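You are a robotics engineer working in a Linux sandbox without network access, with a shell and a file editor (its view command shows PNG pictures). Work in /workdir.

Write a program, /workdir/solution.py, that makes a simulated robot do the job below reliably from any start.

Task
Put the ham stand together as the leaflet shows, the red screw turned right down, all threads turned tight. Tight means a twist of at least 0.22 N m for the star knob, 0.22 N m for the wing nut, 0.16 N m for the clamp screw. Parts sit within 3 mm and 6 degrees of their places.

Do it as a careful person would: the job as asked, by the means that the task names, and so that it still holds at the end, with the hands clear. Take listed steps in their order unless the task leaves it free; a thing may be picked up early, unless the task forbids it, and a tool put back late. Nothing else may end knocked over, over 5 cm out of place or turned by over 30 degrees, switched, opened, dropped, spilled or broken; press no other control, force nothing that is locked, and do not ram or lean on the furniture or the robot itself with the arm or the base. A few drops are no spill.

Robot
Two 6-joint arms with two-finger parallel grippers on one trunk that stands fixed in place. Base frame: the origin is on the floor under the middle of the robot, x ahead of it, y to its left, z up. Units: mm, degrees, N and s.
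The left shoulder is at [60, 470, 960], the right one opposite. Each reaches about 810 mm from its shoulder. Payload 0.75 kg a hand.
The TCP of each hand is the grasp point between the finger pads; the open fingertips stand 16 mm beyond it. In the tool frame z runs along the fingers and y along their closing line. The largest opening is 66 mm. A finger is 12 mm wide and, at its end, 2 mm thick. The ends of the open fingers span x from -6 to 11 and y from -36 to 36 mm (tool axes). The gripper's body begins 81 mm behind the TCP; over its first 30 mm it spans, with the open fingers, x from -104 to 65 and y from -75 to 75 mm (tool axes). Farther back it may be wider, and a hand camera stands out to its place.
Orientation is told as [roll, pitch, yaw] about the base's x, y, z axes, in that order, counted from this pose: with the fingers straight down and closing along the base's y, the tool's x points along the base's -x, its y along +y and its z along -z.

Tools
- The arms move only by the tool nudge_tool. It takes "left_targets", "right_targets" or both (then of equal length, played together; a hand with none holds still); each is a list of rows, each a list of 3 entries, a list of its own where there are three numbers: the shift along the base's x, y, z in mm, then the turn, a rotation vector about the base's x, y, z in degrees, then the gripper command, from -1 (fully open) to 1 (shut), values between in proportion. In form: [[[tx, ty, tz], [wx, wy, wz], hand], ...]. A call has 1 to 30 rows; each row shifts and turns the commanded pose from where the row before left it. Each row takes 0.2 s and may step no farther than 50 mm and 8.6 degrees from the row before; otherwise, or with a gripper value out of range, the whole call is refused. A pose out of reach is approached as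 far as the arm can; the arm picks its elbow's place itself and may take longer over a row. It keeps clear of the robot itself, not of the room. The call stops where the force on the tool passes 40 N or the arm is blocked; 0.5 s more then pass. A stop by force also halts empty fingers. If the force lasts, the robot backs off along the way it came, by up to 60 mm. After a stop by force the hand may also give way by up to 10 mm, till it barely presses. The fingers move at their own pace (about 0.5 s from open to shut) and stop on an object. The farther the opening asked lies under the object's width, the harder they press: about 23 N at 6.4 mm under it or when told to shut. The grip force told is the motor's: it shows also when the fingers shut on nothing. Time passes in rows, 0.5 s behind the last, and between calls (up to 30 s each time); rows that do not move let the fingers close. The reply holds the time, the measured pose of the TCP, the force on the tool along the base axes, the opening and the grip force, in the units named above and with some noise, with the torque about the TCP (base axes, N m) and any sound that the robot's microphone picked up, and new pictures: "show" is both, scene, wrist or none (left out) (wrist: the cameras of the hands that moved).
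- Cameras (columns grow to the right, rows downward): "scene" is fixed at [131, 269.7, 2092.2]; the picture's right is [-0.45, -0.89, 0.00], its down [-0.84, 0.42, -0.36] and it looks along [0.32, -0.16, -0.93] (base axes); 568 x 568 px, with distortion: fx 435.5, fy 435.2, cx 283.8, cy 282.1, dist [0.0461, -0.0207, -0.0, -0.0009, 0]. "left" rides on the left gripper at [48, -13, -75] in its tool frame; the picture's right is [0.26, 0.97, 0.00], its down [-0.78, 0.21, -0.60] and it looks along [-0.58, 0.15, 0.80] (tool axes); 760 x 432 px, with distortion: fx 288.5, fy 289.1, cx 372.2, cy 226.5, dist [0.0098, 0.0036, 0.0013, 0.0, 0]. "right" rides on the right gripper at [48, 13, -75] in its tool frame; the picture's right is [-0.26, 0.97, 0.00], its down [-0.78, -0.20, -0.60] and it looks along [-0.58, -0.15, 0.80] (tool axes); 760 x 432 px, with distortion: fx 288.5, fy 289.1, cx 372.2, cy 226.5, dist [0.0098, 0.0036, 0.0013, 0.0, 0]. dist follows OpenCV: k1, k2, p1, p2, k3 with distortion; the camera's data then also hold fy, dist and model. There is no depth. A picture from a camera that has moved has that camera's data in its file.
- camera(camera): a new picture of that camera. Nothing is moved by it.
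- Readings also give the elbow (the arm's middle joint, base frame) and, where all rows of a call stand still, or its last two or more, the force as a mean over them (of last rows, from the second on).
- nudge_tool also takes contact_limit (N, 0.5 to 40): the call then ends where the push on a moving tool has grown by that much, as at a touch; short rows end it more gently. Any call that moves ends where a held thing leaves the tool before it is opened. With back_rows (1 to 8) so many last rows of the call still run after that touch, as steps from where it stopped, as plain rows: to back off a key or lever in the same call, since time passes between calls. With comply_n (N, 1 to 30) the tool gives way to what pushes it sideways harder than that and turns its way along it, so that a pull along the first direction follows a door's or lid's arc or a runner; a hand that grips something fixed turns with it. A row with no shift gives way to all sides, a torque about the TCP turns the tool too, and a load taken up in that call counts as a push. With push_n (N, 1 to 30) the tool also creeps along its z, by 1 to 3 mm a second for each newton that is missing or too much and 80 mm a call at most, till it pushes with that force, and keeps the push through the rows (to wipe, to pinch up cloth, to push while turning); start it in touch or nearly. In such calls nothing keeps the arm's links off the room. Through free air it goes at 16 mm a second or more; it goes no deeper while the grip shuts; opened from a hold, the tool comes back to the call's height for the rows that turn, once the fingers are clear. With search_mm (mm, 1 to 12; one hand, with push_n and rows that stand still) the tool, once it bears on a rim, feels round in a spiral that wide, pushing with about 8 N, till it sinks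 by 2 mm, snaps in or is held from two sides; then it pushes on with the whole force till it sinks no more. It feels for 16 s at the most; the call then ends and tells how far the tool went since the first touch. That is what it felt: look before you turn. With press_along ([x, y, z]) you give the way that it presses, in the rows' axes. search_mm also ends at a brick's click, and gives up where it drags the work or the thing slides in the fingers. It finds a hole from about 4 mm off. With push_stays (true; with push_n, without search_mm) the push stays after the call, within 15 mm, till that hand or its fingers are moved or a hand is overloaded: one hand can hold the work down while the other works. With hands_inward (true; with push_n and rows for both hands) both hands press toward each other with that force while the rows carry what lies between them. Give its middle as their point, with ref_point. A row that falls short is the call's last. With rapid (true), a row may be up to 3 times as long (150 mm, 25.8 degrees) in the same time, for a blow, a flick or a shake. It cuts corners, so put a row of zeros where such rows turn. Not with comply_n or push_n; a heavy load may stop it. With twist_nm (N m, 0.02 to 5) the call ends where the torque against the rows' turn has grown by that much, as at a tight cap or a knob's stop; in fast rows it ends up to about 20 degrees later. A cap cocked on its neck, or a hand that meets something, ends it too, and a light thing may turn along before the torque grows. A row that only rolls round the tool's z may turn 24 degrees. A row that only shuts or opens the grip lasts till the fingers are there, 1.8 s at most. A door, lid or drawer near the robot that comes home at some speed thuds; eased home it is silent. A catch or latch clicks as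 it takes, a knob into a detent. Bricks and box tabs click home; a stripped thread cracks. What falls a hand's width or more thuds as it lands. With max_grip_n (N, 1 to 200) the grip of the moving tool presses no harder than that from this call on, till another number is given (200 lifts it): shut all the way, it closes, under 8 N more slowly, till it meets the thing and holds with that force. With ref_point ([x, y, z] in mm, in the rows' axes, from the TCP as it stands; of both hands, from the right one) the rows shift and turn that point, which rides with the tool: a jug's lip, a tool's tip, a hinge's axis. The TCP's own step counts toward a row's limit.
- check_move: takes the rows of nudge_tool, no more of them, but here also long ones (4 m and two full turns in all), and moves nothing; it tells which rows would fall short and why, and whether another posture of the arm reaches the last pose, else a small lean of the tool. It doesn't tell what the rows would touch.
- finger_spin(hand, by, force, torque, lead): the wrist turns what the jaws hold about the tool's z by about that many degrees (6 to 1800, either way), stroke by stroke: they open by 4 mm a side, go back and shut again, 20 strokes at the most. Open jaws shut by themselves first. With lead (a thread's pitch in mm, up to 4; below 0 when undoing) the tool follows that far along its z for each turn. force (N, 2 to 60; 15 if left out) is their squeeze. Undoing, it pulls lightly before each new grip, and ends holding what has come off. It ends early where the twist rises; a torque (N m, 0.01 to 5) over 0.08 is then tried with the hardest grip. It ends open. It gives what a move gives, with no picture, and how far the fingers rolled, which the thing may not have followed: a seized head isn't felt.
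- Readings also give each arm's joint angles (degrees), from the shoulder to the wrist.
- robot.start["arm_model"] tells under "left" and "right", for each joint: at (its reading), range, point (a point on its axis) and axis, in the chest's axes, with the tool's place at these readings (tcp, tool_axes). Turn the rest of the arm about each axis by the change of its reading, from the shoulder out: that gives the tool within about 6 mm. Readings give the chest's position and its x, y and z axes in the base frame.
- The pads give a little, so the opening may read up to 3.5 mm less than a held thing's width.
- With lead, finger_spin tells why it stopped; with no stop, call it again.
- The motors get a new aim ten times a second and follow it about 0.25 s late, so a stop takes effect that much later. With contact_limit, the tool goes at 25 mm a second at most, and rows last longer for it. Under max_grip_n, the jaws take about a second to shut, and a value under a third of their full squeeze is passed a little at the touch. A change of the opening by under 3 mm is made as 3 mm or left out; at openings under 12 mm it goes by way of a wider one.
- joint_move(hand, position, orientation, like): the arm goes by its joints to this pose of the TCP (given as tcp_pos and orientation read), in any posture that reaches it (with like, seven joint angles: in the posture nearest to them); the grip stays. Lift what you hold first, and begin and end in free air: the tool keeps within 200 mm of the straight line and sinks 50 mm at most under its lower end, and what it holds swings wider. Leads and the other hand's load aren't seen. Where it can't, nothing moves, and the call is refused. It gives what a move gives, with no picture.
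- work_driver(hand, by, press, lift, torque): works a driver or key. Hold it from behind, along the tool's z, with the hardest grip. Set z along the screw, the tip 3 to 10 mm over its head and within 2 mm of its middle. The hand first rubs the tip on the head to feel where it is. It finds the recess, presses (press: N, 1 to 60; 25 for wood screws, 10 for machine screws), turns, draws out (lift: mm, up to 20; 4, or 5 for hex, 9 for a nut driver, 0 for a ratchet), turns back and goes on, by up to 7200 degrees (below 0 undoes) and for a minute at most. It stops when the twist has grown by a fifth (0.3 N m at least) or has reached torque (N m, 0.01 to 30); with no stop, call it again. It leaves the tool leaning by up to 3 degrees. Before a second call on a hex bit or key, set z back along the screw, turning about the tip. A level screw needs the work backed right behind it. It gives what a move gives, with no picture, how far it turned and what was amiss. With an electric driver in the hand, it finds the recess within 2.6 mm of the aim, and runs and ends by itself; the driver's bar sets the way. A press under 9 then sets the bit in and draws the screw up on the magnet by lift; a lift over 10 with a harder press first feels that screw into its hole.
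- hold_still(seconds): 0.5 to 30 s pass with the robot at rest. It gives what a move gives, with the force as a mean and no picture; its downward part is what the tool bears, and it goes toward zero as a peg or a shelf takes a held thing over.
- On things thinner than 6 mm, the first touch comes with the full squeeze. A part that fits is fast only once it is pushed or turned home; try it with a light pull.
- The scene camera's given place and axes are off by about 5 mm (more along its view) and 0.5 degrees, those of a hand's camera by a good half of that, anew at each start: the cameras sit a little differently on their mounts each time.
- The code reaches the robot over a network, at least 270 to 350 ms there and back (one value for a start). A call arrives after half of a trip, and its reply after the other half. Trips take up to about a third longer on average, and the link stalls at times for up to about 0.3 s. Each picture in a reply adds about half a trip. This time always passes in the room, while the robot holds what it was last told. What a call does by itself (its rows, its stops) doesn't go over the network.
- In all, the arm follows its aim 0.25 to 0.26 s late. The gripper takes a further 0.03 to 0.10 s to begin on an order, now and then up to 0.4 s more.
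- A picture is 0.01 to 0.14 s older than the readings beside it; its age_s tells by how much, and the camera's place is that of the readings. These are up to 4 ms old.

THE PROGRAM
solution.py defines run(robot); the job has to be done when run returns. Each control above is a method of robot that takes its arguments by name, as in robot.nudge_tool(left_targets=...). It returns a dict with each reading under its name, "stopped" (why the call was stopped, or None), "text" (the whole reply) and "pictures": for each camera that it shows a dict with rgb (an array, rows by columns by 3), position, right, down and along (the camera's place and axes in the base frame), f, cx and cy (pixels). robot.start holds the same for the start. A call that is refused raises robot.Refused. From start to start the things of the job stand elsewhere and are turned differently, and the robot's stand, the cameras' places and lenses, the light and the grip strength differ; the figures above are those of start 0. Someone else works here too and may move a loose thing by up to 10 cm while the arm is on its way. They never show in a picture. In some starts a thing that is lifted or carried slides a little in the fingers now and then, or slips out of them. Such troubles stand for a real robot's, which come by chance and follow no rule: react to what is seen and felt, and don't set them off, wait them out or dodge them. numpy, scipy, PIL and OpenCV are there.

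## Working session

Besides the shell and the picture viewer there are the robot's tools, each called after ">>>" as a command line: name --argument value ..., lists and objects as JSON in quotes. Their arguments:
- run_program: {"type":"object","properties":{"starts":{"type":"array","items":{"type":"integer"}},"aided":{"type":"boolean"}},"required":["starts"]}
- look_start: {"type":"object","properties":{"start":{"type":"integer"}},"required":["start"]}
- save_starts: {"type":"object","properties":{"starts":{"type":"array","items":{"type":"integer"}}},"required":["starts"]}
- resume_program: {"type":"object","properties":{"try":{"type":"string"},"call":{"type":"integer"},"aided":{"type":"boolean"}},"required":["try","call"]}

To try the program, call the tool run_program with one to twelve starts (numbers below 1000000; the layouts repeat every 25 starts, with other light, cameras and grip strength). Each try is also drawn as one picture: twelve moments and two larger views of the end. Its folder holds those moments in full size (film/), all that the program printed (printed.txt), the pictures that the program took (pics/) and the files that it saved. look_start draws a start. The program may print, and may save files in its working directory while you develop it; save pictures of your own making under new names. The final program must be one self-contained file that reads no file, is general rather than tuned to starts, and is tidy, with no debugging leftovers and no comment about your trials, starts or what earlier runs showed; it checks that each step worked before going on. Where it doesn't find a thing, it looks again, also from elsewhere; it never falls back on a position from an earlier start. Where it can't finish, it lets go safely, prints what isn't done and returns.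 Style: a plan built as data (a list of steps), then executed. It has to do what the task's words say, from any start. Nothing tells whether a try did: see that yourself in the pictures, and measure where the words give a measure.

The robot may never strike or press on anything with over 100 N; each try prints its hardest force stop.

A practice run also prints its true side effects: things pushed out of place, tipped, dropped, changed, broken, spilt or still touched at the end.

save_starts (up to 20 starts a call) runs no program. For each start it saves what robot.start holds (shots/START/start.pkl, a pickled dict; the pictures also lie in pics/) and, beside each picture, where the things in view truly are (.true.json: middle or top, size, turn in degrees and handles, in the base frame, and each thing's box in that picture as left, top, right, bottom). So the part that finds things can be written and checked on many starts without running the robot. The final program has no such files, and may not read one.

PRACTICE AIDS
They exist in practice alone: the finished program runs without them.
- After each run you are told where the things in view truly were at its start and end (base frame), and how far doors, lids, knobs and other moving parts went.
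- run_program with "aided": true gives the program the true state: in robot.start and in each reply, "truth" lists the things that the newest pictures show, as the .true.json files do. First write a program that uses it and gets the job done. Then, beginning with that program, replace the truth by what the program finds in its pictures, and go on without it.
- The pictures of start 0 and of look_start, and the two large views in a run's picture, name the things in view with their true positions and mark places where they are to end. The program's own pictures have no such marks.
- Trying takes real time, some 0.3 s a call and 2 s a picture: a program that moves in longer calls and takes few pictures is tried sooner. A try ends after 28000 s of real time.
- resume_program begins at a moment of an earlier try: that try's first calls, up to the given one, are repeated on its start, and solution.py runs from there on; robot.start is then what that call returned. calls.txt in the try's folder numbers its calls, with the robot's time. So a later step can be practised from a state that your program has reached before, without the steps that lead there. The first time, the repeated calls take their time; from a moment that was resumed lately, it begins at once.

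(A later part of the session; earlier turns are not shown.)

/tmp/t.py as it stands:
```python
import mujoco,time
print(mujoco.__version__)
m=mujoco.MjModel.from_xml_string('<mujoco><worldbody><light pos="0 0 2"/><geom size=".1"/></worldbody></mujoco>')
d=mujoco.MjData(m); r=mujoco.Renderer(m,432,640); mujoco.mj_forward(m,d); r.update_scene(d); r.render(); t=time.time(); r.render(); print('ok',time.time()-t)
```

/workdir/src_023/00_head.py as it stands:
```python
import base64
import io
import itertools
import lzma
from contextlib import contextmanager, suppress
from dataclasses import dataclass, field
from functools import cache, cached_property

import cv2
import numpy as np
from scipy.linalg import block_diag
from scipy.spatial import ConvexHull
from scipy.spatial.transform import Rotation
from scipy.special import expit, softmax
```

```bash
cd /workdir; cat src/00_head.py src/20_shapes.py src/35_room.py src/90_plan.py src/95_run.py
```

```text
import base64
import copy
import io
import itertools
import lzma
from contextlib import contextmanager, suppress
from dataclasses import dataclass, field
from functools import cache, cached_property

import cv2
import numpy as np
from scipy.linalg import block_diag
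from scipy.spatial import ConvexHull
from scipy.spatial.transform import Rotation
from scipy.special import expit, softmax



# ---------------------------------------------------------------------------------------------
# The kit. A part's frame has its origin in the middle of its underside and z up as it is built in.
# ---------------------------------------------------------------------------------------------
@dataclass
class Shape:
    """A union of convex pieces."""
    pieces: list
    mouths: list = field(default_factory=list)
    symmetry: int = 1       # turns about z that leave it the same; 0 for a round thing
    flips: bool = False     # whether it is the same upside down
    hollow: tuple = (0, 0)  # half the size of a cavity that is open at the top

    def __post_init__(self):
        self.corners = np.vstack(self.pieces)
        self.planes = [planes_of(piece) for piece in self.pieces]
        self.low, self.high = self.corners.min(0), self.corners.max(0)
        self.middle = (self.low + self.high) / 2
        self.radius = norm(self.corners - self.middle, axis=1).max()

    @cached_property
    def bulk(self):
        """The middle of its volume."""
        return np.average([piece.mean(0) for piece in self.pieces], axis=0,
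                          weights=[ConvexHull(piece).volume for piece in self.pieces])

    @cached_property
    def skin(self):
        points = skin(self.pieces, 4.0)
        return points[(abs(points[:, :2]) >= self.hollow).any(1) | (points[:, 2] < 2)]

    @cached_property
    def edges(self):
        return np.vstack([edges_of(piece, 1.5 + self.radius / 40) for piece in self.pieces])

    @cached_property
    def rims(self):
        """Short stretches of the mouths' rims: the middle, the stretch, the way out of the hole and the way it faces."""
        rows = [np.r_[row, unit(row[:3] - rim.mean(0)), facing] for rim, facing in self.mouths
                for a, b in zip(rim, np.roll(rim, -1, 0)) for row in stretches(a, b, 2.5)]
        return np.reshape(rows, (-1, 12))

    def hit(self, origin, rays):
        """How far along each ray from one point the shape is met."""
        nearest = np.full(len(rays), np.inf)
        for planes in self.planes:
            slope = rays @ planes[:, :3].T
            reach = -(planes[:, :3] @ origin + planes[:, 3]) / np.where(abs(slope) < 1e-9, 1e-9, slope)
            enter, leave = np.where(slope < -1e-9, reach, 0).max(1), np.where(slope >= -1e-9, reach, np.inf).min(1)
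            nearest = np.where(enter < leave, np.minimum(nearest, enter), nearest)
        return nearest

    def distance(self, points):
        """How far points lie outside the shape (below zero: inside), at least."""
        return np.min([(points @ p[:, :3].T + p[:, 3]).max(-1) for p in self.planes], axis=0)


def square_mouth(half_x, half_y, z, y=0.0):
    return np.array([(1, 1, 0), (-1, 1, 0), (-1, -1, 0), (1, -1, 0)]) * (half_x, half_y, 0) + (0.0, y, z), EZ


WING = [(6, 1), (11.4, 1.7), (18.3, 8.5), (20, 15), (18, 19), (13, 19.6), (7.2, 10)]
PARTS = {
    'ring': Shape([lathe([(19, 0), (19, 10)])], through([0], 4.6, 10), 0, True),
    'column': Shape([lathe([(15, 0), (15, 12), (12, 14.5)]),
                     lathe([(12, 14.5), (13.6, 22), (15, 30), (14.4, 40), (12.9, 52), (12.5, 65)]),
                     lathe([(12.5, 65), (15, 68), (15, 80)])], through([0], 4.6, 80), 0),
    'sleeve': Shape([lathe([(9, 0), (9, 30)])], through([0], 4.6, 30), 0, True),
    'yoke': Shape(copies(plate([(64, 0), (64, 28), (32, 28), (9, 11), (9, 0)], 13), 2)
                  + [box((-9, 9), (-13, 13), (0, 11))], through([-48, 48], 4.8, 28), 2),
    'bar': Shape([box((-64, 64), (-13, 13), (0, 12))],
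                 through([-48, 48], 4.8, 12) + through([0], 4.3, 12), 2, True),
    'knob': Shape([lathe([(9, 0), (9, 16.3)])] + star(17, 13.2, 16.3, 27), [bore(0, 4.3, 0, -1)], 6),
    'screw': Shape([lathe([(3.1, 0), (3.9, 0.8), (3.9, 24.5)]), lathe([(8, 24.5), (8, 32.8)])]
                   + star(15, 11.2, 32.8, 43.1), [], 6),
    'foot': Shape([box((-60, 60), (-22, 22), (0, 8)), box((-12, 12), (-12, 12), (8, 28))],
                  through([-44, 44], 4.8, 8) + [square_mouth(6.5, 6.5, 28)], 2),
    'nut': Shape([lathe([(8, 0), (8, 10)])] + copies(plate(WING, 1.4), 2), through([0], 4.2, 10), 2),
    'cradle': Shape([box((-6, 6), (-6, 6), (0, 30))]
                    + copies(plate([(0, 29), (8, 29), (50, 51.5), (48.3, 55.5), (0, 33)], 19), 2), [], 2),
    'dish': Shape([np.vstack([prism(rounded(55, 28, 7), 4, 18), prism(rounded(52, 25, 6), 0, 0)])], [], 2, hollow=(52.5, 25.5)),
    'pin': Shape([lathe([(5, 0), (6, 1), (6, 59), (5, 60)])], [], 0, True),
}

# The ways a part may be found lying, as the direction in its frame that points up.
UP, DOWN, SIDE = (0, 0, 1), (0, 0, -1), (0, 1, 0)
LIES = {'ring': [UP, SIDE], 'column': [UP, DOWN, SIDE], 'sleeve': [UP, SIDE], 'yoke': [UP, DOWN, SIDE],
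        'bar': [UP, SIDE], 'knob': [UP, DOWN, SIDE], 'screw': [UP, DOWN, SIDE, (1, 1, 0)], 'foot': [UP, DOWN, SIDE, (1, 0, -4)],
        'nut': [UP, DOWN, SIDE, (1, 1.7, 0), (-1, 1.7, 0)], 'cradle': [UP, DOWN, SIDE, (-1.1, 0, 1)],
        'dish': [UP], 'pin': [UP, SIDE]}


def attitudes(kind, ups, step):
    """The distinct rotations, so many degrees apart, in which one of these directions of a part points up."""
    found, symmetry = [], PARTS[kind].symmetry
    for up in unit(np.array(ups, float)):
        period = 360 if abs(up[2]) < 1 else 360 / symmetry if symmetry else step
        found += [turn(yaw * EZ) @ turn(swing(up, EZ)) for yaw in np.arange(0, period, step)]
    return found


MAT_TOP, DECK = 8.0, 33.0
ROD_Y, ROD_X, ROD_TOP = 155.0, 48.0, 205.5
STUD_Y, STUD_X, STUD_TOP = -145.0, 44.0, 53.0
PIN_Y, PIN_X = -62.0, 55.0
RECESS_Y = 34.8
BOARD = Shape([box((-75, 75), (-200, 200), (MAT_TOP, DECK))],
              [bore(x, 6.6, DECK, 1, PIN_Y) for x in (-PIN_X, PIN_X)] + [square_mouth(29, 56, DECK, RECESS_Y)])
RODS, STUDS = ([lathe([(4, DECK), (4, top - 0.8), (3.2, top)], (side * x, y), 20) for side in (-1, 1)]
               for x, y, top in ((ROD_X, ROD_Y, ROD_TOP), (STUD_X, STUD_Y, STUD_TOP)))
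POSTS = Shape(RODS + STUDS)
LEAFLET = Shape([plate([(-96.5, 0), (-95.5, 0), (53, 260), (52, 260)], 210)])     # its printed face
LEAFLET_STAND = plate([(-98, 0), (98, 0), (52, 266)], 212)

# One finger of a shut gripper, and the rest of the hand, in the tool's frame.
FINGER = [np.vstack([box((-2, 8.5), (0, 2), (16,)), box((-24, 21), (5, 27), (-45,))]),
          np.vstack([plate([(15 + 14 * np.cos(a), -53 + 14 * np.sin(a)) for a in np.radians(range(-30, 111, 20))], 10)
                     + (0, 15.5, 0), box((-35, 17), (6, 25), (-74,)), box((-30,), (5, 27), (-45,))])]
HAND_BODY = [box((-30, 22), (-75, 75), (-108, -76)), box((22, 65), (-24, 24), (-108, -73)),
             box((-125, -57), (-21, 21), (-145, -90)), box((-57, 12), (-21, 21), (-140, -108)),
             lathe([(36, -137), (36, -215)], sides=12)]


def fingers(opening):
    return [(piece + (0, opening / 2, 0)) * (1, side, 1) for side in (-1, 1) for piece in FINGER]


# ---------------------------------------------------------------------------------------------
# What stands in the way.
# ---------------------------------------------------------------------------------------------
MAT = box((-110, 110), (-550, 550), (0, MAT_TOP))
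WORKPLACE = [box((-134, 460), (-880, 880), (-30, 0)), MAT]
FITTINGS = ([lathe([(4.5, 0), (4.5, 19)], (70, y)) for y in (270, 340, 410, 470)]
            + [box((-22, 25), (y - 5, y + 5), (0, 16)) for y in (495, 445, -285, -335)]
            + [box((53, 87), (-414, -251), (0, 33)), box((54, 86), (-501, -469), (0, 25))]
            + [box((-86, -75), (y - 15, y + 15), (0, 25)) for y in (-115, 115)]
            + [box((-15, 15), (y - 5.5, y + 5.5), (0, 25)) for y in (-205.5, 205.5)])
CLUTTER = [box((395, 460), (-880, 880), (0, 330)), box((320, 400), (90, 880), (0, 330)),
           box((-130, 110), (600, 880), (0, 4)), box((-80, 60), (615, 880), (0, 35)), box((170, 330), (715, 880), (0, 35)),
           box((158, 330), (454, 690), (0, 16)), box((198, 330), (480, 660), (0, 55)), box((186, 330), (260, 434), (0, 16)),
           box((155, 262), (133, 206), (0, 33)), box((160, 400), (-880, -685), (0, 25)), lathe([(72, 0), (72, 73)], (27, -690)),
           prism([(222, -530), (240, -680), (400, -680), (400, -505)], 0, 200)]
FURNITURE = Shape([MAT] + FITTINGS[4:10])
FINGER_SKIN = np.vstack([skin([np.vstack([FINGER[0][:4], (FINGER[0][:4] + FINGER[0][4:]) / 2])], 3.0),
                         skin(FINGER, 7.0)])
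BODY_SKIN = skin(HAND_BODY, 11.0)
BODY_MARGIN = 5.0


def finger_skin(opening):
    return np.vstack([(FINGER_SKIN + (0, opening / 2, 0)) * (1, side, 1) for side in (-1, 1)])


class Relief:
    """Solids as seen from above: the height of what stands on each square millimetre."""
    CORNER, SIZE = np.array([-260, -880]), np.array([720, 1760])
    REACHES = (0, 1, 2, 4, 7, 12, 20)
    LINK_RADIUS = 42

    def __init__(self, solids, ground=None):
        top = np.full(self.SIZE, -400, np.float32) if ground is None else ground.top.copy()
        for solid in solids:
            self.stamp(top, solid)
        self.top, self.spread = top, None

    def stamp(self, top, solid):
        low = np.clip(np.floor(solid.min(0)[:2]) - self.CORNER, 0, self.SIZE).astype(int)
        high = np.clip(np.ceil(solid.max(0)[:2]) + 1 - self.CORNER, 0, self.SIZE).astype(int)
        x, y = np.ogrid[low[0]:high[0], low[1]:high[1]]
        roof, floor = np.inf, -np.inf
        for a, b, c, d in planes_of(solid):
            height = -(a * (x + self.CORNER[0]) + b * (y + self.CORNER[1]) + d - 0.3) / (c if abs(c) > 1e-6 else 1e-6)
            roof, floor = (np.minimum(roof, height), floor) if c > -1e-6 else (roof, np.maximum(floor, height))
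        patch = top[low[0]:high[0], low[1]:high[1]]
        np.maximum(patch, np.where(roof >= floor, roof - 0.3, -400), out=patch)

    def levels(self):
        """The relief, widened by each of the reaches and by the radius of the arm's links."""
        if self.spread is None:
            level, self.spread = np.round(self.top * 10).astype(np.int16), []
            for reach in range(self.REACHES[-1] + 1):
                if reach in self.REACHES:
                    self.spread.append(level.ravel())
                level = cv2.dilate(level, cv2.getStructuringElement((cv2.MORPH_CROSS, cv2.MORPH_RECT)[reach % 2], (3, 3)))
            side = 2 * (self.LINK_RADIUS - self.REACHES[-1]) - 9
            self.spread.append(cv2.dilate(level, np.ones((side, side), np.uint8)).ravel())
        return self.spread

    def cells(self, points):
        x = np.clip((points[..., 0] + (0.5 - self.CORNER[0])).astype(np.int32), 0, self.SIZE[0] - 1)
        y = np.clip((points[..., 1] + (0.5 - self.CORNER[1])).astype(np.int32), 0, self.SIZE[1] - 1)
        return x * self.SIZE[1] + y

    def height(self, points, reach=0):
        return self.levels()[self.REACHES.index(reach)][self.cells(np.asarray(points))] / 10

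    def clearance(self, poses, points):
        """The room, up to 20 mm, that is left round some points in each of many poses (below zero: they touch)."""
        levels, rooms = self.levels(), []
        for some in np.array_split(np.float32(poses), len(poses) // 100 + 1):
            placed = carry(some, np.float32(points))
            cells, z = self.cells(placed), 10 * placed[..., 2]
            room = np.full(z.shape, float(self.REACHES[-1]), np.float32)
            near = z < levels[-2][cells] + 10 * self.REACHES[-1]
            cells, z = cells[near], z[near]
            gaps = [reach ** 2 + (np.maximum(z - level[cells], 0) / 10) ** 2 for reach, level in zip(self.REACHES, levels[1:-1])]
            room[near] = np.minimum(np.sqrt(np.min(gaps, axis=0)), (z - levels[0][cells]) / 10)
            rooms.append(room.min(-1))
        return np.concatenate(rooms)

    def room_for(self, arm, joints, points=None):
        """The clearance of an arm in each of some postures, with these points (tool frame) beside its body."""
        tools = arm.place(joints)
        elbow, wrist, _ = links(joints + arm.offsets)
        line = apply(arm.base, elbow[:, None] + (wrist - elbow)[:, None] * np.linspace(0, 1, 12)[:, None])
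        room = np.minimum((line[..., 2] - self.levels()[-1][self.cells(line)] / 10).min(-1) - self.LINK_RADIUS,
                          self.clearance(tools, BODY_SKIN) - BODY_MARGIN)
        return room if points is None else np.minimum(room, self.clearance(tools, points))


@cache
def ground():
    return Relief(WORKPLACE + BOARD.pieces)


@cache
def furnishings():
    return Relief(FITTINGS + CLUTTER)


class Room:
    """The ground, which the fingertips may come close to, and the things on it, which they should not."""

    def __init__(self, solids, shunned=()):
        self.things, self.shunned = Relief(solids, furnishings()), shunned      # tool poses that have brought no luck
        self.whole = Relief([], ground())
        np.maximum(self.whole.top, self.things.top, out=self.whole.top)
        self.leniency = 0

    def lenient(self):
        """The same room for a hand that is committed to its hold, and may brush things."""
        room = copy.copy(self)
        room.leniency = 1.2
        return room

    def risk(self, arm, tools, opening):
        """How bad each of these tool poses is: infinite if out of reach or in touch with something."""
        joints, points = arm.solve(tools), finger_skin(opening)
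        risk = strain(joints)
        for other in self.shunned:
            risk += 4 * np.exp(-np.sum(((tools - other) / (0.45, 0.45, 0.45, 15)) ** 2, axis=(1, 2)))
        for measure, least, weight, fade in ((lambda some: ground().clearance(tools[some], points), 0.8, 3, 1.5),
                                             (lambda some: self.whole.room_for(arm, joints[some]), 0, 5, 3),
                                             (lambda some: self.things.clearance(tools[some], points), 0.8, 10, 2.5)):
            some = np.isfinite(risk)
            if some.any():
                room = measure(some)
                risk[some] += np.where(room > least - self.leniency, weight * np.exp(-np.maximum(room, 0) / fade), np.inf)
        return risk

    def risk_along(self, arm, stages, opening):
        """The worst risk that each of some tools meets in going through stages."""
        risk = np.zeros(len(stages[0]))
        for tools in stages:
            risk[leeway(arm.solve(tools)) <= 0] = np.inf
        for tools in stages:
            some = np.isfinite(risk)
            risk[some] = np.maximum(risk[some], self.risk(arm, tools[some], opening))
        return risk


# ---------------------------------------------------------------------------------------------
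# The job, in the leaflet's order.
# ---------------------------------------------------------------------------------------------
@dataclass(eq=False)
class Step:
    name: str
    kind: str
    seat: np.ndarray        # the part's pose on the board when it is home, or when its thread is about to bite
    entry: float            # the height at which its underside meets the post or hole
    free_fall: float = 0    # from how high over its seat it may be left to slide home
    travel: float = 0       # for a thread: how far it is to be screwed down
    twist: float = 0        # for a thread: the twist that makes it tight, N m
    host: str = None        # the part that has its hole, if that is not in the board
    spread: float = 0       # how far to either side of its middle it has to find its way in
    shallow: bool = False   # whether it can seem to be in while an edge still lies on the rim
    part: Part = None       # the part that is taken for it

    @property
    def depth(self):
        return self.entry - self.seat[2, 3]

    @property
    def home(self):
        return shifted(self.seat, -self.travel * EZ)

    def accepts(self, offset):
        """Whether a part with this pose in the seat's frame is home, or on its thread."""
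        shape, offset = PARTS[self.kind], nearest_twin(self.kind, offset, np.eye(4))
        *aside, up = apply(offset, shape.middle) - shape.middle
        if self.twist:
            has_bitten = up < -1.5
            return norm(aside) < 4 and -self.travel - 4 < up < self.depth + 0.5 and angle(offset[:3, 2], EZ) < (25 if has_bitten else 9)
        return norm(aside) < 2.5 and abs(up) < 1.6 and norm(turn_vector(offset)) < (3 if self.shallow else 5)


def pair(name, kind, x, y, z, entry, **more):
    return [Step(f'{side} {name}', kind, pose((sign * x, y, z)), entry, **more) for side, sign in (('far', 1), ('near', -1))]


PLAN = [
    Step('cradle foot on the studs', 'foot', pose((0, STUD_Y, DECK)), STUD_TOP, spread=STUD_X),
    *pair('wing nut', 'nut', STUD_X, STUD_Y, DECK + 15.5, STUD_TOP, travel=7.5, twist=0.22),
    Step('cradle in its foot', 'cradle', pose((0, STUD_Y, DECK + 8)), DECK + 28, free_fall=10, host='foot'),
    Step('drip dish in the recess', 'dish', pose((0, RECESS_Y, DECK - 5), turn(90 * EZ)), DECK, spread=40, shallow=True),
    *pair('steady pin', 'pin', PIN_X, PIN_Y, DECK - 17, DECK),
    *pair('foot ring', 'ring', ROD_X, ROD_Y, DECK, ROD_TOP, free_fall=65),
    *pair('column', 'column', ROD_X, ROD_Y, DECK + 10, ROD_TOP, free_fall=50),
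    Step('yoke on the columns', 'yoke', pose((0, ROD_Y, DECK + 90)), ROD_TOP, free_fall=35, spread=ROD_X),
    *pair('spacer sleeve', 'sleeve', ROD_X, ROD_Y, DECK + 118, ROD_TOP, free_fall=25),
    Step('clamp bar', 'bar', pose((0, ROD_Y, DECK + 148)), ROD_TOP, free_fall=10, spread=ROD_X),
    *pair('star knob', 'knob', ROD_X, ROD_Y, DECK + 166.5, ROD_TOP, travel=6.5, twist=0.22),
    Step('red clamp screw', 'screw', pose((0, ROD_Y, DECK + 143)), DECK + 160, free_fall=6, travel=7.5, twist=0.16, host='bar'),
]
LOOSE_FITS = [step for step in PLAN if step.kind in ('cradle', 'dish', 'pin')]     # looked at once more at the end


def step_for(kind):
    return next((step for step in PLAN if step.kind == kind), None)


def run(robot):
    job, left = Job(robot), PLAN + LOOSE_FITS
    try:
        job.survey()
        while left:
            job.do(left[0])
            left.pop(0)
    except (Trouble, GiveUp, robot.Refused) as trouble:
        print('Giving up:', trouble)
    with suppress(Trouble, robot.Refused):
        job.stand_down()
    print('Not done: ' + ', '.join(dict.fromkeys(step.name for step in left)) if left else 'The ham stand is put together.')
```

```bash
cd /workdir; cat src/10_geometry.py src/60_routes.py src/70_bench.py
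```

```text
# ---------------------------------------------------------------------------------------------
# Geometry. Poses are 4 x 4 matrices; lengths are mm. The world frame lies on the counter under
# the middle of the stand's board, x across the board away from the robot, y along it, z up.
# ---------------------------------------------------------------------------------------------
EX, EY, EZ = np.eye(3)
norm = np.linalg.norm


def unit(v):
    return v / np.maximum(norm(v, axis=-1, keepdims=True), 1e-12)


def turn(vector):
    """The rotation matrix of a rotation vector in degrees."""
    return cv2.Rodrigues(np.radians(np.asarray(vector, float)))[0]


def turn_vector(rotation):
    return np.degrees(Rotation.from_matrix(rotation[..., :3, :3]).as_rotvec())


def pose(position=(0, 0, 0), rotation=np.eye(3)):
    matrix = np.eye(4)
    matrix[:3, :3], matrix[:3, 3] = rotation, position
    return matrix


def spun(axis, degrees):
    return pose(rotation=turn(np.asarray(axis, float) * degrees))


def inverse(matrix):
    return pose(-matrix[:3, :3].T @ matrix[:3, 3], matrix[:3, :3].T)


def apply(matrix, points):
    return np.asarray(points, float) @ matrix[:3, :3].T + matrix[:3, 3]


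def shifted(matrix, offset):
    moved = matrix.copy()
    moved[..., :3, 3] += offset
    return moved


def backed(tool, distance):
    """A tool drawn back along its fingers."""
    return shifted(tool, -distance * tool[..., :3, 2])


def about(point, vector):
    """The motion that turns the world about a point by a rotation vector."""
    rotation = turn(vector)
    return pose(point - rotation @ point, rotation)


def blend(first, second, share):
    rotation = turn(share * turn_vector(second[:3, :3] @ first[:3, :3].T)) @ first[:3, :3]
    return pose(first[:3, 3] + share * (second[:3, 3] - first[:3, 3]), rotation)


def angle(a, b):
    return np.degrees(np.arccos(np.clip(np.sum(unit(a) * unit(b), axis=-1), -1, 1)))


def swing(a, b):
    """The shortest rotation vector that takes direction a to direction b."""
    axis = np.cross(a, b)
    if norm(axis) < 1e-9:
        axis = np.cross(a, EX if abs(a[0]) < 0.9 else EY)
    return unit(axis) * angle(a, b)


def heading(direction):
    return np.degrees(np.arctan2(direction[1], direction[0]))


def wrap(degrees, period=360):
    return (degrees + period / 2) % period - period / 2


def box(xs, ys, zs):
    return np.array(list(itertools.product(xs, ys, zs)), float)


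def lathe(profile, at=(0, 0), sides=28):
    """A convex body of revolution from (radius, height) pairs."""
    a = np.arange(sides) * 2 * np.pi / sides
    grow = 2 / (1 + np.cos(np.pi / sides))
    return np.concatenate([np.c_[at[0] + grow * r * np.cos(a), at[1] + grow * r * np.sin(a), np.full(sides, z)]
                           for r, z in profile])


def plate(outline, half):
    """A convex outline in the x-z plane, extruded to both sides along y."""
    return np.array([(x, y, z) for x, z in outline for y in (-half, half)], float)


def prism(outline, low, high):
    return np.array([(x, y, z) for x, y in outline for z in (low, high)], float)


def rounded(half_x, half_y, radius):
    a = np.radians(np.arange(0, 91, 22.5))
    return [(sx * (half_x - radius + radius * np.cos(t)), sy * (half_y - radius + radius * np.sin(t)))
            for sx in (-1, 1) for sy in (-1, 1) for t in a]


def copies(piece, count):
    return [apply(spun(EZ, 360 * k / count), piece) for k in range(count)]


def star(tip, valley, low, high):
    """A six-lobed grip."""
    edge = [(0, tip), (6, tip - 0.12 * (tip - valley)), (14, tip - 0.5 * (tip - valley)), (30, valley)]
    lobe = [(r * np.cos(np.radians(a)), s * r * np.sin(np.radians(a))) for a, r in edge for s in (-1, 1)]
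    return copies(prism(lobe + [(0, 0)], low, high), 6)


def bore(x, radius, z, up, y=0.0):
    """The mouth of a round hole: its rim and the way it faces."""
    return lathe([(radius, z)], (x, y)), up * EZ


def through(xs, radius, height):
    return [bore(x, radius, z, up) for x in xs for z, up in ((0, -1), (height, 1))]


def planes_of(piece):
    planes = ConvexHull(piece).equations
    return planes[np.unique(planes.round(5), axis=0, return_index=True)[1]]


def edges_of(piece, spacing):
    """Short stretches of a convex piece's edges: the middle, the stretch and the two faces' planes of each."""
    hull, rows = ConvexHull(piece), []
    for face, k in itertools.product(range(len(hull.simplices)), range(3)):
        other = hull.neighbors[face, k]
        if other > face and hull.equations[face, :3] @ hull.equations[other, :3] < 0.99999:
            rows += [np.r_[row, hull.equations[face], hull.equations[other]]
                     for row in stretches(*piece[np.delete(hull.simplices[face], k)], spacing)]
    return np.array(rows)


def stretches(start, stop, spacing):
    count = int(norm(stop - start) / spacing) + 1
    return [np.r_[start + (stop - start) * (k + 0.5) / count, (stop - start) / count] for k in range(count)]


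def skin(pieces, spacing):
    """Points that cover the surfaces of convex pieces, their corners among them."""
    points = [np.vstack(pieces)]
    for piece in pieces:
        for a, b, c in piece[ConvexHull(piece).simplices]:
            steps = int(2 * max(norm(b - a), norm(c - a), norm(c - b)) / spacing) + 1
            u, v = np.mgrid[:steps + 1, :steps + 1].reshape(2, -1) / steps
            points.append((a + np.outer(u, b - a) + np.outer(v, c - a))[u + v < 1.0001])
    points = np.vstack(points)
    return points[np.unique(np.floor(points / spacing), axis=0, return_index=True)[1]]


def carry(poses, points):
    """Points as each of many poses places them."""
    return np.swapaxes(poses[..., :3, :3] @ points.T + poses[..., :3, 3:], -1, -2)


def cross_matrix(vectors):
    return -np.cross(vectors[..., None, :], np.eye(3))


# ---------------------------------------------------------------------------------------------
# Ways through the room, and places to look from.
# ---------------------------------------------------------------------------------------------
def between(start, stop):
    count = int(max(norm((forward(stop) - forward(start))[:3, 3]) / 8, norm(stop - start) / 3)) + 2
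    return np.linspace(start, stop, count)


def route(arm, relief, goal, points, leniency=0):
    """Postures that lead from the arm's to the goal, with room for the hand and these points (tool frame)."""
    ends = np.array([arm.joints, goal])
    end_room, tools = relief.room_for(arm, ends, points), arm.place(ends)

    def lifted(tool, lift, back=0.0):
        wrist = backed(tool, HAND)[:3, 3] - arm.base[:3, 3]
        farthest = np.sqrt(max(max(norm(wrist), EASY_REACH) ** 2 - (wrist[2] + lift) ** 2, 0))
        inward = -unit(wrist * (1, 1, 0)) * max(back, norm(wrist[:2]) - farthest)
        return np.clip(arm.solve(shifted(tool, lift * EZ + inward)), JOINT_LOW, JOINT_HIGH)

    def ways_out(tool):
        upward = [(30, 0), (70, 0), (120, 0), (120, 50), (180, 0), (180, 80), (250, 40), (250, 130)]
        rearward = [(40, 0), (40, 50), (90, 20), (70, 110)]
        return [lifted(tool, *step) for step in upward] + [lifted(backed(tool, back), lift) for back, lift in rearward]

    @cache
    def passable(start, stop, care):
        path = between(stops[start], stops[stop])
        away = norm(arm.place(path)[:, None, :3, 3] - tools[:, :3, 3], axis=-1)
        wanted = np.minimum((np.minimum(end_room - 1.2, 0.6 * care * end_room) + 0.1 * care * away).min(1), 14 * care)
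        return start == stop or np.all(relief.room_for(arm, path, points) >= wanted - leniency)

    middle = arm.place(ends.mean(0))
    detours = [lifted(middle, max(height - middle[2, 3], 0), back) for height, back in ((180, 0), (270, 30), (320, 120), (320, 220))]
    exits, entries = ([end, *ways_out(tool)] for end, tool in zip(ends, tools))
    stops, count = np.array(exits + entries + detours), len(exits)
    options = [[0, a, *via, b, count] for a in range(count) for b in range(count, 2 * count)
               for via in [[]] + [[k] for k in range(2 * count, len(stops))]]
    options.sort(key=lambda option: norm(np.diff(stops[option], axis=0) * (2, 2, 2, 1, 1, 1), axis=1).sum())
    for care, option in itertools.product((1.0, 0.6, 0.3), options):
        legs = [(a, b) for a, b in zip(option, option[1:]) if a != b]
        if all(passable(*leg, care) for leg in [legs[0], legs[-1], *legs[1:-1]]):
            return [stops[stop] for _, stop in legs]
    raise NoWay(f'the {arm.side} arm finds no free way')


def lookouts(arm, relief, target, distances):
    """Postures in which the hand's camera has a clear sight of a point: joint angles, camera poses and room."""
    bearing, tilt, distance, row = np.array(list(itertools.product(
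        np.arange(-180, 180, 15), (-15, 0, 15, 30, 45, 60), distances, (-0.5, -0.25, 0.0)))).T
    rotation, mount = aim(bearing, tilt), arm.mount
    sight = rotation @ mount[:3, :3] @ unit(np.c_[0 * row, row, 1 + 0 * row])[..., None]
    tools = np.tile(np.eye(4), (len(row), 1, 1))
    tools[:, :3, :3], tools[:, :3, 3] = rotation, target - sight[..., 0] * distance[:, None] - rotation @ mount[:3, 3]
    joints = arm.solve(tools)
    joints = joints[(leeway(joints) > 2) & (joints[:, 2] > 32) & (sight[:, 2, 0] < -0.25)]
    eyes = (arm.place(joints) @ mount)[:, :3, 3]
    line = eyes[:, None] + (target - eyes)[:, None] * np.linspace(0, 0.8, 30)[:, None]
    joints = joints[(line[..., 2] > relief.height(line)).all(1)]
    room = relief.room_for(arm, joints, finger_skin(WIDEST))
    return joints[room > 11], arm.place(joints[room > 11]) @ mount, room[room > 11]


# ---------------------------------------------------------------------------------------------
# What is known of the workplace, and the looks that find it out.
# ---------------------------------------------------------------------------------------------
KIT = {'foot': 1, 'nut': 2, 'cradle': 1, 'dish': 1, 'pin': 2, 'ring': 2, 'column': 2, 'yoke': 1, 'sleeve': 2, 'bar': 1,
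       'knob': 2, 'screw': 1}
STAND = {'board': BOARD, 'post': POSTS}
UNSURVEYED = ([box((-130, 232), (200, 600), (0, 100)), box((-130, 232), (-660, -50), (0, 85)),
               plate([(125, 0), (390, 0), (300, 270)], 290) - 160 * EY]
              + [lathe([(14, 0), (14, ROD_TOP + 10)], (x, ROD_Y)) for x in (-ROD_X, ROD_X)])
# The left arm's survey: the spot looked at, the bearing from the arm's own and the tilt; the right one's is mirrored.
SURVEY = [(120, 560, 0, 10), (-40, 520, 35, -10), (-20, 380, -30, -10), (130, 400, 20, 20), (110, 250, -35, 25),
          (-30, 250, 25, 0), (40, 150, 10, 25), (0, 60, -15, 20), (30, -20, 15, 40), (-20, 130, -40, 30),
          (60, 330, -60, 15), (60, 450, 55, 25)]
GOOD_FIT, SURE_FIT = 0.5, 0.75
USUAL_SIDE = {kind: -400 if kind in ('foot', 'nut', 'cradle', 'dish', 'pin', 'screw') else 400 for kind in KIT}


@dataclass(eq=False)
class Part:
    kind: str
    pose: np.ndarray
    seated: bool = False

    @property
    def shape(self):
        return PARTS[self.kind]

    @property
    def centre(self):
        return apply(self.pose, self.shape.middle)


def board_centre(views, around, reach):
    """Where the views together show most of a board's top."""
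    grid = np.moveaxis(np.mgrid[-reach - 80:reach + 80:3, -reach - 210:reach + 210:3, DECK:DECK + 1][..., 0], 0, -1) + around
    evidence = sum(view.shows(grid) * (view.chance('board', view.project(grid)) - 0.4) for view in views)
    score = cv2.blur(evidence, (133, 50), borderType=cv2.BORDER_CONSTANT)
    if score.max() < 0.15:
        raise Trouble('the board is not in sight')
    return grid[np.unravel_index(score.argmax(), score.shape)] - DECK * EZ


def settled(kind, placement):
    """A part's pose without the slight tilt that a fit gives to what in truth lies flat."""
    shape, up = PARTS[kind], placement[2, :3]
    lies = [EZ, -EZ] + ([EY, -EY] if shape.symmetry else [unit(up * (1, 1, 0) + 1e-9)])
    nearest = min(lies, key=lambda lie: angle(lie, up))
    if np.radians(angle(nearest, up)) * shape.radius > 0.9:
        return placement
    return about(apply(placement, shape.middle), swing(placement[:3, :3] @ nearest, EZ)) @ placement


class Bench:
    def __init__(self, robot):
        self.arms = [Arm(robot, side) for side in SHOULDERS]
        self.parts, self.board, self.scenery, self.busy = [], np.eye(4), UNSURVEYED, None
        self.shunned, self.looked_after, self.last_seen = [], [], {}

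    def room(self, *without, besides=()):
        parts = [apply(part.pose, piece) for part in self.parts if part not in without for piece in part.shape.pieces]
        return Room([*self.scenery, *besides, *parts, *(apply(self.board, piece) for piece in POSTS.pieces)], self.shunned)

    def blockers(self, near, without=None):
        """What may hide something at this point."""
        return ([(part.shape, part.pose) for part in self.parts if part is not without and norm(part.centre - near) < 220]
                + [(FURNITURE, np.eye(4))] + [(shape, self.board) for shape in STAND.values() if without is not None])

    def go(self, arm, goal, room, load=np.zeros((0, 3)), opening=None):
        """Takes an arm to a posture, the other one having made way; empty fingers narrow before that, or widen after it."""
        if self.busy not in (None, arm):
            self.park()
        self.busy, opening = arm, arm.width if opening is None else opening
        if opening < arm.width:
            arm.grip(opening)
        arm.travel(route(arm, room.whole, goal, np.vstack([finger_skin(arm.opening), load])))
        if opening > arm.width:
            arm.grip(opening)

    def park(self):
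        """Takes the arm that is at work out of the way, by a tighter way than usual if it seems to be boxed in."""
        if self.busy:
            arm, relief = self.busy, self.room().whole
            try:
                stops = route(arm, relief, arm.parked, finger_skin(arm.opening))
            except NoWay:
                stops = route(arm, relief, arm.parked, finger_skin(arm.opening), leniency=6)
            arm.travel(stops)
            self.busy = None

    def find_board(self):
        """Lifts both hands well over the counter and looks for the board from there."""
        views = []
        for arm in self.arms:
            arm.travel([np.clip(arm.solve(shifted(arm.tool, 50 * EZ)), JOINT_LOW, JOINT_HIGH), arm.parked])
        for arm in self.arms:
            for bearing in (10, 35, 60):
                arm.travel([backward(pose([290, 0, 235], aim(0, 15))) - arm.hand * bearing * np.eye(6)[0]])
                views.append(arm.look())
            arm.travel([arm.parked])
        centre = board_centre(views, np.array([480, 80, COUNTER]), 300)
        for arm in self.arms:
            rebase(arm, [], pose(-centre))

    def sweep(self, arm, lower=0):
        """Views of all that lies on an arm's side of the counter."""
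        room, views = self.room(), []
        for x, y, bearing, tilt in SURVEY:
            target = np.array([x, arm.hand * y, 0.0])
            for more in range(0, 60, 5):
                rotation = aim(heading(target - arm.base[:3, 3]) + arm.hand * bearing, tilt + more)
                sight = rotation @ arm.mount[:3, :3] @ unit(np.array([0, -0.42, 1]))
                eye = target + sight / sight[2] * ((275 if y > 330 else 330) - lower - 1.5 * more)
                joints = arm.solve(pose(eye - rotation @ arm.mount[:3, 3], rotation))
                if leeway(joints) > 0 and room.whole.room_for(arm, joints[None], finger_skin(WIDEST))[0] > 13:
                    with suppress(NoWay):
                        self.go(arm, joints, room, opening=WIDEST)
                        views.append(arm.look())
                    break
        return views

    def survey(self):
        """Calibrates both arms on the board and finds the leaflet and the parts."""
        self.find_board()
        views = []
        for arm in self.arms:
            own = self.sweep(arm)
            level(arm, own, calibrate(arm, own))
            fit = refine(STAND, pose(board_centre(own, np.zeros(3), 60)), own, (9, 9, 0.3, 0.03, 0.03, 2), (10, 6, 3, 2, 1.2, 1.2))
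            if fit.share < 0.4:
                raise Trouble('the board is not where it seemed to be')
            rebase(arm, own, inverse(fit.pose))
            views += own
        self.scenery = [apply(find_leaflet(views), LEAFLET_STAND)]
        self.spot(KIT, views)
        for kind in filter(self.missing, KIT):
            self.search(kind)

    def missing(self, kind):
        return KIT[kind] - sum(part.kind == kind for part in self.parts)

    def spot(self, kinds, views):
        """Adds the missing parts of these kinds that the views show, and looks more closely where they leave doubt."""
        found, barred = hulls(views), Relief(self.scenery + CLUTTER)
        for closely, kind in itertools.product((False, True), sorted(kinds, key=lambda kind: -PARTS[kind].radius)):
            shape, (points, votes) = PARTS[kind], found[kind]
            votes = votes * (points[:, 2] > barred.height(points))
            for _ in range(4):
                known = [part for part in self.parts if part.kind == kind]
                for part in known:
                    votes = votes * (shape.distance(apply(inverse(part.pose), points)) > 9)
                if not self.missing(kind) or votes.sum() < 2:
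                    break
                centre = likeliest(shape, points, votes)
                close = self.looks_at(centre, (170, 220), 3) if closely else []
                fit = identify(kind, centre, views + close, self.blockers(centre, kind))
                part = Part(kind, settled(kind, fit.pose))
                is_new = all(norm(part.centre - other.centre) > 8 for other in known)
                is_borne = self.room().whole.clearance(part.pose[None], shape.skin)[0] < 10 and part.centre[2] > barred.height(part.centre)
                if fit.score > (0.45 if closely else 0.53) and is_new and is_borne:
                    self.parts.append(part)
                else:
                    votes = votes * (norm(points - centre, axis=1) > 1.3 * shape.radius)

    def look_at(self, arm, target, distances, unlike, room):
        """A view of a point, from well aside of some other places; None if the arm has no such outlook."""
        joints, cameras, space = lookouts(arm, room.whole, target, distances)
        sights = target - cameras[:, :3, 3]
        apart = np.min([angle(sights, target - eye) for eye in unlike] + [np.full(len(joints), 50)], axis=0)
        way = norm((joints - arm.joints) * (1, 1, 1, 0.5, 0.5, 0.5), axis=1)
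        for k in np.argsort(way / 8 - apart + norm(sights, axis=1) / 6 - space + 5 * strain(joints))[:3]:
            with suppress(NoWay):
                self.go(arm, joints[k], room, opening=WIDEST)
                return arm.look()

    def looks_at(self, target, distances, count, arm=None, unlike=()):
        arm = arm or min(self.arms, key=lambda arm: norm(arm.base[:3, 3] - target))
        room, views = self.room(), []
        for _ in range(count):
            view = self.look_at(arm, target, distances, [*unlike, *(view.pose[:3, 3] for view in views)], room)
            views += [view] if view else []
        return views

    def locate(self, part, views):
        """Fits a loose part anew about where it is thought to be, whichever way up it lies there."""
        if not views:
            raise Lost('there is no place to look at the part from')
        kind, blockers = part.kind, self.blockers(part.centre, part)
        guesses = [part.pose] + [part.pose @ about(part.shape.middle, 180 * EX)] * (kind == 'column')
        fits = [refine({kind: part.shape}, guess, views, (5, 5, 3, 8, 8, 12), (6, 3, 2, 1.2, 1.2), blockers, grounded=True)
                for guess in guesses]
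        fit = judge(kind, fits, views, blockers)[0]
        if fit.score < SURE_FIT:
            other = identify(kind, apply(fit.pose, part.shape.bulk), views, blockers)
            fit = other if other.score > fit.score + 0.03 else fit
        if fit.score < GOOD_FIT or presence(kind, fit.pose, views[-1], blockers) < 0.4:
            raise Lost('the part is not where it was')
        part.pose = settled(kind, nearest_twin(kind, fit.pose, part.pose))

    def forget(self, part):
        self.parts.remove(part)
        self.last_seen[part.kind] = part.centre

    def catch_up(self, part, views):
        """Looks after the loose neighbours of a part that the views miss in their places."""
        for other in self.parts:
            if other not in (part, *self.looked_after) and not other.seated and norm(other.centre - part.centre) < 200:
                shares = [presence(other.kind, other.pose, view, self.blockers(other.centre, other)) for view in views]
                if min(shares) < 0.1 and not any(0.4 < share < 1 for share in shares):
                    self.looked_after.append(other)
                    try:
                        self.locate(other, self.looks_at(other.centre, (150, 210), 2))
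                    except Lost:
                        self.forget(other)
                        self.search(other.kind)
                    raise Trouble(f'a {other.kind} beside it seems to have been moved')

    def search(self, kind):
        """Looks for missing parts of a kind: first round where one was last seen, then all over the counter."""
        near = self.last_seen.pop(kind, None)
        side = USUAL_SIDE[kind] if near is None else near[1]
        if near is not None:
            self.spot([kind], self.looks_at(near * (1, 1, 0) + 15 * EZ, (260, 320), 4))
        for lower, arm in itertools.product((50, 90), sorted(self.arms, key=lambda arm: abs(arm.base[1, 3] - side))):
            if self.missing(kind):
                self.spot([kind], self.sweep(arm, lower))
```

```bash
cd /workdir; ls runs/ | tail -12; cat dev_run.py; cat t.py; cat lay.py; cat cfg.py
```

```text
023_start13
023_start17
023_start18
023_start20
023_start21
023_start22
023_start3
024_start100
024_start107
024_start110
024_start118
024_start122

import glob,traceback,sys,copy,resource
cv2.setNumThreads(1)
START=int(os.getcwd().split('start')[-1].split('_')[0]); SPY=JOB=None; SHOTS=[]; TRUTH={}; CUR=[None]; LEFT=[[]]
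WB=np.r_[np.array(json.load(open('/workdir/boards.json'))[str(START%25)])+[2,-5],900]
LOG=open('log.txt','w')
def log(*a):
    for f in [LOG]+[sys.stdout]*(a[0] in('FAILED','   !')): print('[%d %.0f]'%(SPY.n,SPY.clock),*[('%.2f'%x if isinstance(x,float) else x) for x in a],flush=True,file=f)
def pv(T): return '(%.1f %.1f %.1f|%.0f %.0f %.0f)'%(*T[:3,3],*turn_vector(T))
def terr(p):
    C=[t for t in SPY.truth if KIND.get(t['name'])==p.kind]
    if not C: return ''
    t=min(C,key=lambda t:norm(t['centre']-WB-p.centre)); return 'truth%+.1f%+.1f%+.1f tilt %d/%.0f'%(*(t['centre']-WB-p.centre),t['tilt'],angle(p.pose[:3,2],EZ))
class Spy:
    def __init__(s,robot): s._r=robot; s.start=robot.start; s.Refused=robot.Refused; s.log=[]; s.n=0; s.clock=robot.start.get('clock',0); s.truth=[]; s.limit=1e9
    def __getattr__(s,name):
        def f(**k):
            if s.clock>s.limit and name=='camera': s.limit=1e9; raise GiveUp('DEV time cap')
            r=getattr(s._r,name)(**k); s.n+=1; s.clock=r.get('clock',s.clock)
            if name=='camera': s.truth=r.get('truth',[])
            odd={a:r[a] for a in r if 'reach' in a or 'sound' in a or 'hear' in a}
            if r.get('stopped') and 'twist_nm' not in k or odd: log('   !',r.get('stopped'),odd,sys._getframe(3).f_code.co_name,sys._getframe(4).f_code.co_name)
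            s.log.append((s.n,name,k,{a:b for a,b in r.items() if a not in('pictures','truth')})); return r
        return f
def spy(cls,name):
    def deco(g):
        f=getattr(cls,name); setattr(cls,name,lambda s,*a,**k:g(f,s,*a,**k))
    return deco
@spy(Arm,'look')
def _(f,a,*w):
    v=LASTVIEW[0]=f(a,*w); fr=sys._getframe(2); tag='<'.join(x.name for x in traceback.extract_stack()[::-1] if x.name not in('_','<lambda>'))[:70]; v.no=len(SHOTS)
    cv2.imwrite('v%03d.jpg'%v.no,v.rgb[...,::-1],[cv2.IMWRITE_JPEG_QUALITY,96]); h=JOB.held
    SHOTS.append(dict(no=v.no,n=SPY.n,tag=tag,step=CUR[0],side=a.side,joints=v.joints,opening=v.opening,pose=v.pose,mount=a.mount,pic=dict(f=v.focus[0],fy=v.focus[1],cx=v.centre[0],cy=v.centre[1],dist=v.dist),truth=SPY.truth,
        parts=[(p.kind,p.pose,p.seated,id(p)) for p in JOB.parts],held=h and (id(h.part),h.hold,dict(h.pinch.__dict__)),board=JOB.board,scenery=JOB.scenery,fits=[]))
    return v
@spy(Bench,'spot')
def _(f,s,kinds,views):
    for v in views: SHOTS[v.no].update(pose=v.pose,mount=v.arm.mount)
    n=len(s.parts); f(s,kinds,views); SPY.truth=[t for v in views for t in SHOTS[v.no]['truth']]
    bad=[(p.kind,p.centre.round(),terr(p)) for p in s.parts[n:] if min([norm(t['centre']-WB-p.centre) for t in SPY.truth if KIND.get(t['name'])==p.kind]+[99])>4 or len(kinds)==1]
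    log('spot',len(views),'views; odd',bad if SPY.truth else [(p.kind,p.centre.round()) for p in s.parts[n:] if len(kinds)==1],'missing',[k for k in KIT if s.missing(k)])
LASTFIT=[None]
_judge=judge
def judge(*a,**k): r=_judge(*a,**k); LASTFIT[0]=r[0]; return r
def lf(): return '%.2f/%.2f'%(LASTFIT[0].share,LASTFIT[0].overlap) if LASTFIT[0] else ''
@spy(Bench,'locate')
def _(f,s,p,views):
    old=p.pose; ok=False
    try: f(s,p,views); ok=True
    finally:
        if views: SHOTS[views[-1].no]['fits'].append((p.kind,p.pose,ok)); log('  locate v%d'%views[-1].no,ok,'moved %.1f'%displacement(p.kind,old,p.pose),lf(),terr(p))
@spy(Job,'confirm')
def _(f,s,step):
    p=step.part; r=f(s,step); log('  confirm v%d'%(len(SHOTS)-1),r,lf(),pv(inverse(s.seat(step))@LASTFIT[0].pose),terr(p)); return r
@spy(Job,'approach')
def _(f,s,p,*a):
    k=f(s,p,*a); log('  pick',k.arm.side,'at',p.centre.round(),'cost %.1f'%k.cost,'pinch',[i for i,x in enumerate(PINCHES[p.kind]) if x is k.grasp.pinch][0],'tilt %.0f'%angle(k.tool[:3,2],-EZ),'hold',pv(k.grasp.hold)); return k
@spy(Held,'check')
def _(f,h,*a):
    old=h.hold; n=len(SHOTS)
    try: return f(h,*a)
    finally:
        n=len(SHOTS)-1; SHOTS[n]['fits'].append((h.part.kind,h.part.pose,'held')); d=inverse(h.hold)@old
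        log('  hold v%d'%n,'open %.1f/%.1f'%(h.arm.opening,h.pinch.width),'shift(tool)',(apply(inverse(h.hold),h.part.shape.middle)-apply(inverse(old),h.part.shape.middle)).round(1),turn_vector(d).round(0),lf(),terr(h.part))
LASTVIEW=[None]
@spy(Job,'fit_seat')
def _(f,s,*a): b=s.arms[0].base; f(s,*a); log('  board',s.board[:3,3].round(1),'REBASED '+pv(s.arms[0].base@inverse(b)) if b is not s.arms[0].base else '','yaw %.2f'%turn_vector(s.board)[2],*([pv(step_for(a[0].host).part.pose)] if step_for(a[0].host) else []))
@spy(Held,'touch_down')
def _(f,s,d): log('  put down',pv(d.pose),'fall',d.fall,'cost %.1f'%d.cost); f(s,d)
@spy(Held,'enter')
def _(f,s,step,seat,*a):
    n=SPY.n; r=f(s,step,seat,*a); log('  enter',r,'calls',SPY.n-n,'tilt %.0f'%angle(s.arm.tool[:3,2],-EZ),'off',pv(inverse(shifted(seat,step.depth*EZ))@s.pose),'F',s.arm.force); return r
@spy(Job,'let_go')
def _(f,s,*a,**k): log('  let go at',pv(s.held.pose),'F',s.held.arm.force); return f(s,*a,**k)
@spy(Thread,'tighten')
def _(f,s): checkpoint([CUR[0]]+LEFT[0]); f(s)
@spy(Thread,'plan')
def _(f,s): f(s); log('  turning',s.arm.side,'tilt',angle(s.holds[::4,:3,2],-EZ).round(),'slant',(90-angle(s.holds[::4,:3,1],EZ)).round(),'elbow',s.arm.solve(s.tools)[::4,2].round(),'span',SWING*(len(s.holds)-1),'h %.1f to %.1f'%(s.height,s.lowest))
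def tinfo(s,T):
    return (apply(inverse(s.holds[s.at]),(0,0,GRIPS[s.part.kind][0]))@T[:3,:3].T+T[:3,3]-s.level(s.height)[:3,3]-GRIPS[s.part.kind][0]*EZ).round(1)
@spy(Thread,'rush')
def _(f,s,path):
    T=s.arm.tool; r=f(s,path); x=SPY.log[-1][3]; a=s.arm
    if not r or s.twist>.17 or abs(tinfo(s,T)).max()>3 or abs(tinfo(s,a.tool)).max()>4 or s.part.kind=='nut': log('  rush',s.at,'to %.0f'%s.turned,r,'open',a.opening,'M %.2f'%s.twist,'F',a.force,tinfo(s,T),tinfo(s,a.tool),(x['stopped'] or '')[0:7],(x['stopped'] or '')[22:40])
    return r
@spy(Thread,'lean_on')
def _(f,s,path):
    n=len(SPY.log); t=s.turned; r=f(s,path); a=s.arm; z=a.tool[:3,2]
    log('  lean',s.at,'%.0f to %.0f'%(t,s.turned),'M',' '.join('%.0f'%(-100*z@l[3][a.side+'_wrist_torque']) for l in SPY.log[n:]),'open',SPY.log[n][3][a.side+'_opening'],a.opening,'F',a.force,tinfo(s,a.tool)); return r
@spy(Job,'follow_board')
def _(f,s,*a):
    b=s.arms[0].base; n=len(SHOTS); f(s,*a)
    if len(SHOTS)>n: log('   !','board checked from afar',pv(s.arms[0].base@inverse(b)))
@spy(Thread,'work')
def _(f,s):
    g=s.close_in
    def c():
        r=g()
        if not r: log('  blocked',s.at,(s.arm.tool-s.tools[s.at])[:3,3].round(1))
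        return r
    s.close_in=c
    try: return f(s)
    finally: del s.close_in
@spy(Held,'lower')
def _(f,s,st,d):
    n=len(SPY.log); r=f(s,st,d); log('  lower',r,'fall',d.fall,'z',' '.join('%.0f'%(l[3][s.arm.side+'_tcp_pos'][2]-900) for l in SPY.log[n:] if l[1]=='nudge_tool')); return r
@spy(Thread,'watch')
def _(f,s,v):
    h,y=s.height,s.yaw
    try: f(s,v)
    finally: p=s.part; SHOTS[-1]['fits'].append((p.kind,p.pose,'thread')); log('  thread v%d'%SHOTS[-1]['no'],'z %.1f->%.1f'%(h,s.height),'yaw %.0f->%.0f'%(wrap(y),wrap(s.yaw)),lf(),terr(p))
_print=print
def print(*a,**k):
    if 'file' in k: return _print(*a,**k)
    log('   !',*a)
def save():
    pickle.dump(dict(shots=SHOTS,log=SPY.log,WB=WB),open('rec.pkl','wb'))
def checkpoint(left):
    JOB.arms[0].send([],wait=True); st=dict(JOB.__dict__); st['arms']=[{k:v for k,v in a.__dict__.items() if k!='robot'} for a in JOB.arms]; st['busy']=JOB.busy and JOB.busy.side; st['parts']=[dict(p.__dict__) for p in JOB.parts]; st['steps']=[JOB.parts.index(q.part) if q.part in JOB.parts else None for q in PLAN]; st.pop('held',0); st['looked_after']=[]; st.pop('robot',0)
    pickle.dump((st,left,SPY.n),open('ck_%.1f.pkl'%SPY.clock,'wb')); save(); log('CHECKPOINT next',left[:1],'cpu %.0f mem %d'%(time.process_time(),resource.getrusage(0).ru_maxrss/1000))
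def run(robot):
    global SPY,JOB
    SPY=Spy(robot); JOB=job=Job(SPY) if not SPY.clock else Job.__new__(Job); left=list(STEPS(START))
    try:
        if SPY.clock>0:
            ck=min(glob.glob('/workdir/runs/*_start%d*/ck_*.pkl'%START),key=lambda f:(round(abs(float(f.split('ck_')[1][:-4])-SPY.clock),1),-os.path.getmtime(f))); st,old,SPY.n=pickle.load(open(ck,'rb')); log('resume',ck)
            job.arms=[Arm.__new__(Arm) for _ in 'lr']
            for a,d in zip(job.arms,st.pop('arms')): a.__dict__.update(d); a.robot=SPY
            job.__dict__.update(st); job.busy=next((a for a in job.arms if a.side==st['busy']),None); job.parts=[Part(**d) for d in st['parts']]; [setattr(q,'part',job.parts[i]) for q,i in zip(PLAN,st['steps']) if i is not None]; left=[k for k in left if old and k>=old[0]]
        else: job.survey(); checkpoint(left)
        while left:
            CUR[0]=k=left.pop(0); LEFT[0]=left; step=PLAN[int(k)]; log('STEP',k,step.name); SPY.limit=SPY.clock+CAP
            try: job.do(step)
            except Exception as e:
                log('FAILED',repr(e),'' if isinstance(e,(Trouble,GiveUp)) else traceback.format_exc(),[x.name for x in traceback.extract_tb(e.__traceback__) if x.name not in('_','<lambda>')])
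                job.stand_down()
                if not GO_ON: break
            checkpoint(left)
        job.park()
    finally: save()
from lay import *
np.set_printoptions(linewidth=220,suppress=True)
for l in eval('[%s]'%sys.argv[1]):
  b=bench_at(l,2); st=PLAN[1]; st.part.pose=st.seat; T=WingNut(b,st)
  for h in (7.5,.9):
    T.height=h; T.plan(); print('layout',l,h)
    print('bear',heading(T.holds[:,:3,1].T).round()); print('tilt',angle(T.holds[:,:3,2],-EZ).round()); print('slan',(90-angle(T.holds[:,:3,1],EZ)).round()); print('elbo',T.arm.solve(T.tools)[:,2].round()); 
    foot=step_for('foot').part; boss=Shape([apply(foot.pose,foot.shape.pieces[1])])
    for o in (26,15): print('boss',o,np.array([boss.distance(apply(t,finger_skin(o))).min() for t in T.tools]).round(1))
from dev import *
if not os.path.exists('lay.pkl'):
    out={}
    for run in RUNS:
        D,arms,V=loadal(run); P=pickle.load(open(f'runs/{run}/parts1.pkl','rb')); TL=pickle.load(open(f'runs/{run}/leaf2.pkl','rb')); TL=pose(TL[:3,3]*(1,1,0),turn([0,0,turn_vector(TL)[2]]))
        if run.endswith('38'): P.remove([p for p in P if p['kind']=='yoke'][0])
        out[int(run[-2:])%25]=dict(W=D['W'],arms=[{k:v for k,v in a.__dict__.items() if k not in('robot','X')} for a in arms.values()],parts=[(p['kind'],p['pose'],p['truth']['tilt']) for p in P],TL=TL)
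    pickle.dump(out,open('lay.pkl','wb'))
LAY=pickle.load(open('lay.pkl','rb'))
def bench_at(l,upto):
    """a Job with the steps before upto done"""
    L=LAY[l]; b=Job.__new__(Job); b.arms=[]
    for d in L['arms']: a=Arm.__new__(Arm); a.__dict__.update(d); b.arms.append(a)
    b.parts=[Part(k,T) for k,T,t in L['parts']]; b.board=np.eye(4); b.scenery=[apply(L['TL'],LEAFLET_STAND)]; b.shunned=[]; b.busy=None
    for st in PLAN[:upto]:
        p=next((p for p in b.parts if p.kind==st.kind and not p.seated),None)
        if p is None: p=Part(st.kind,st.seat); b.parts.append(p)
        p.pose,p.seated=st.home,True; st.part=p
    return b
GO_ON=True; CAP=1100
def STEPS(s): return range(3)
```

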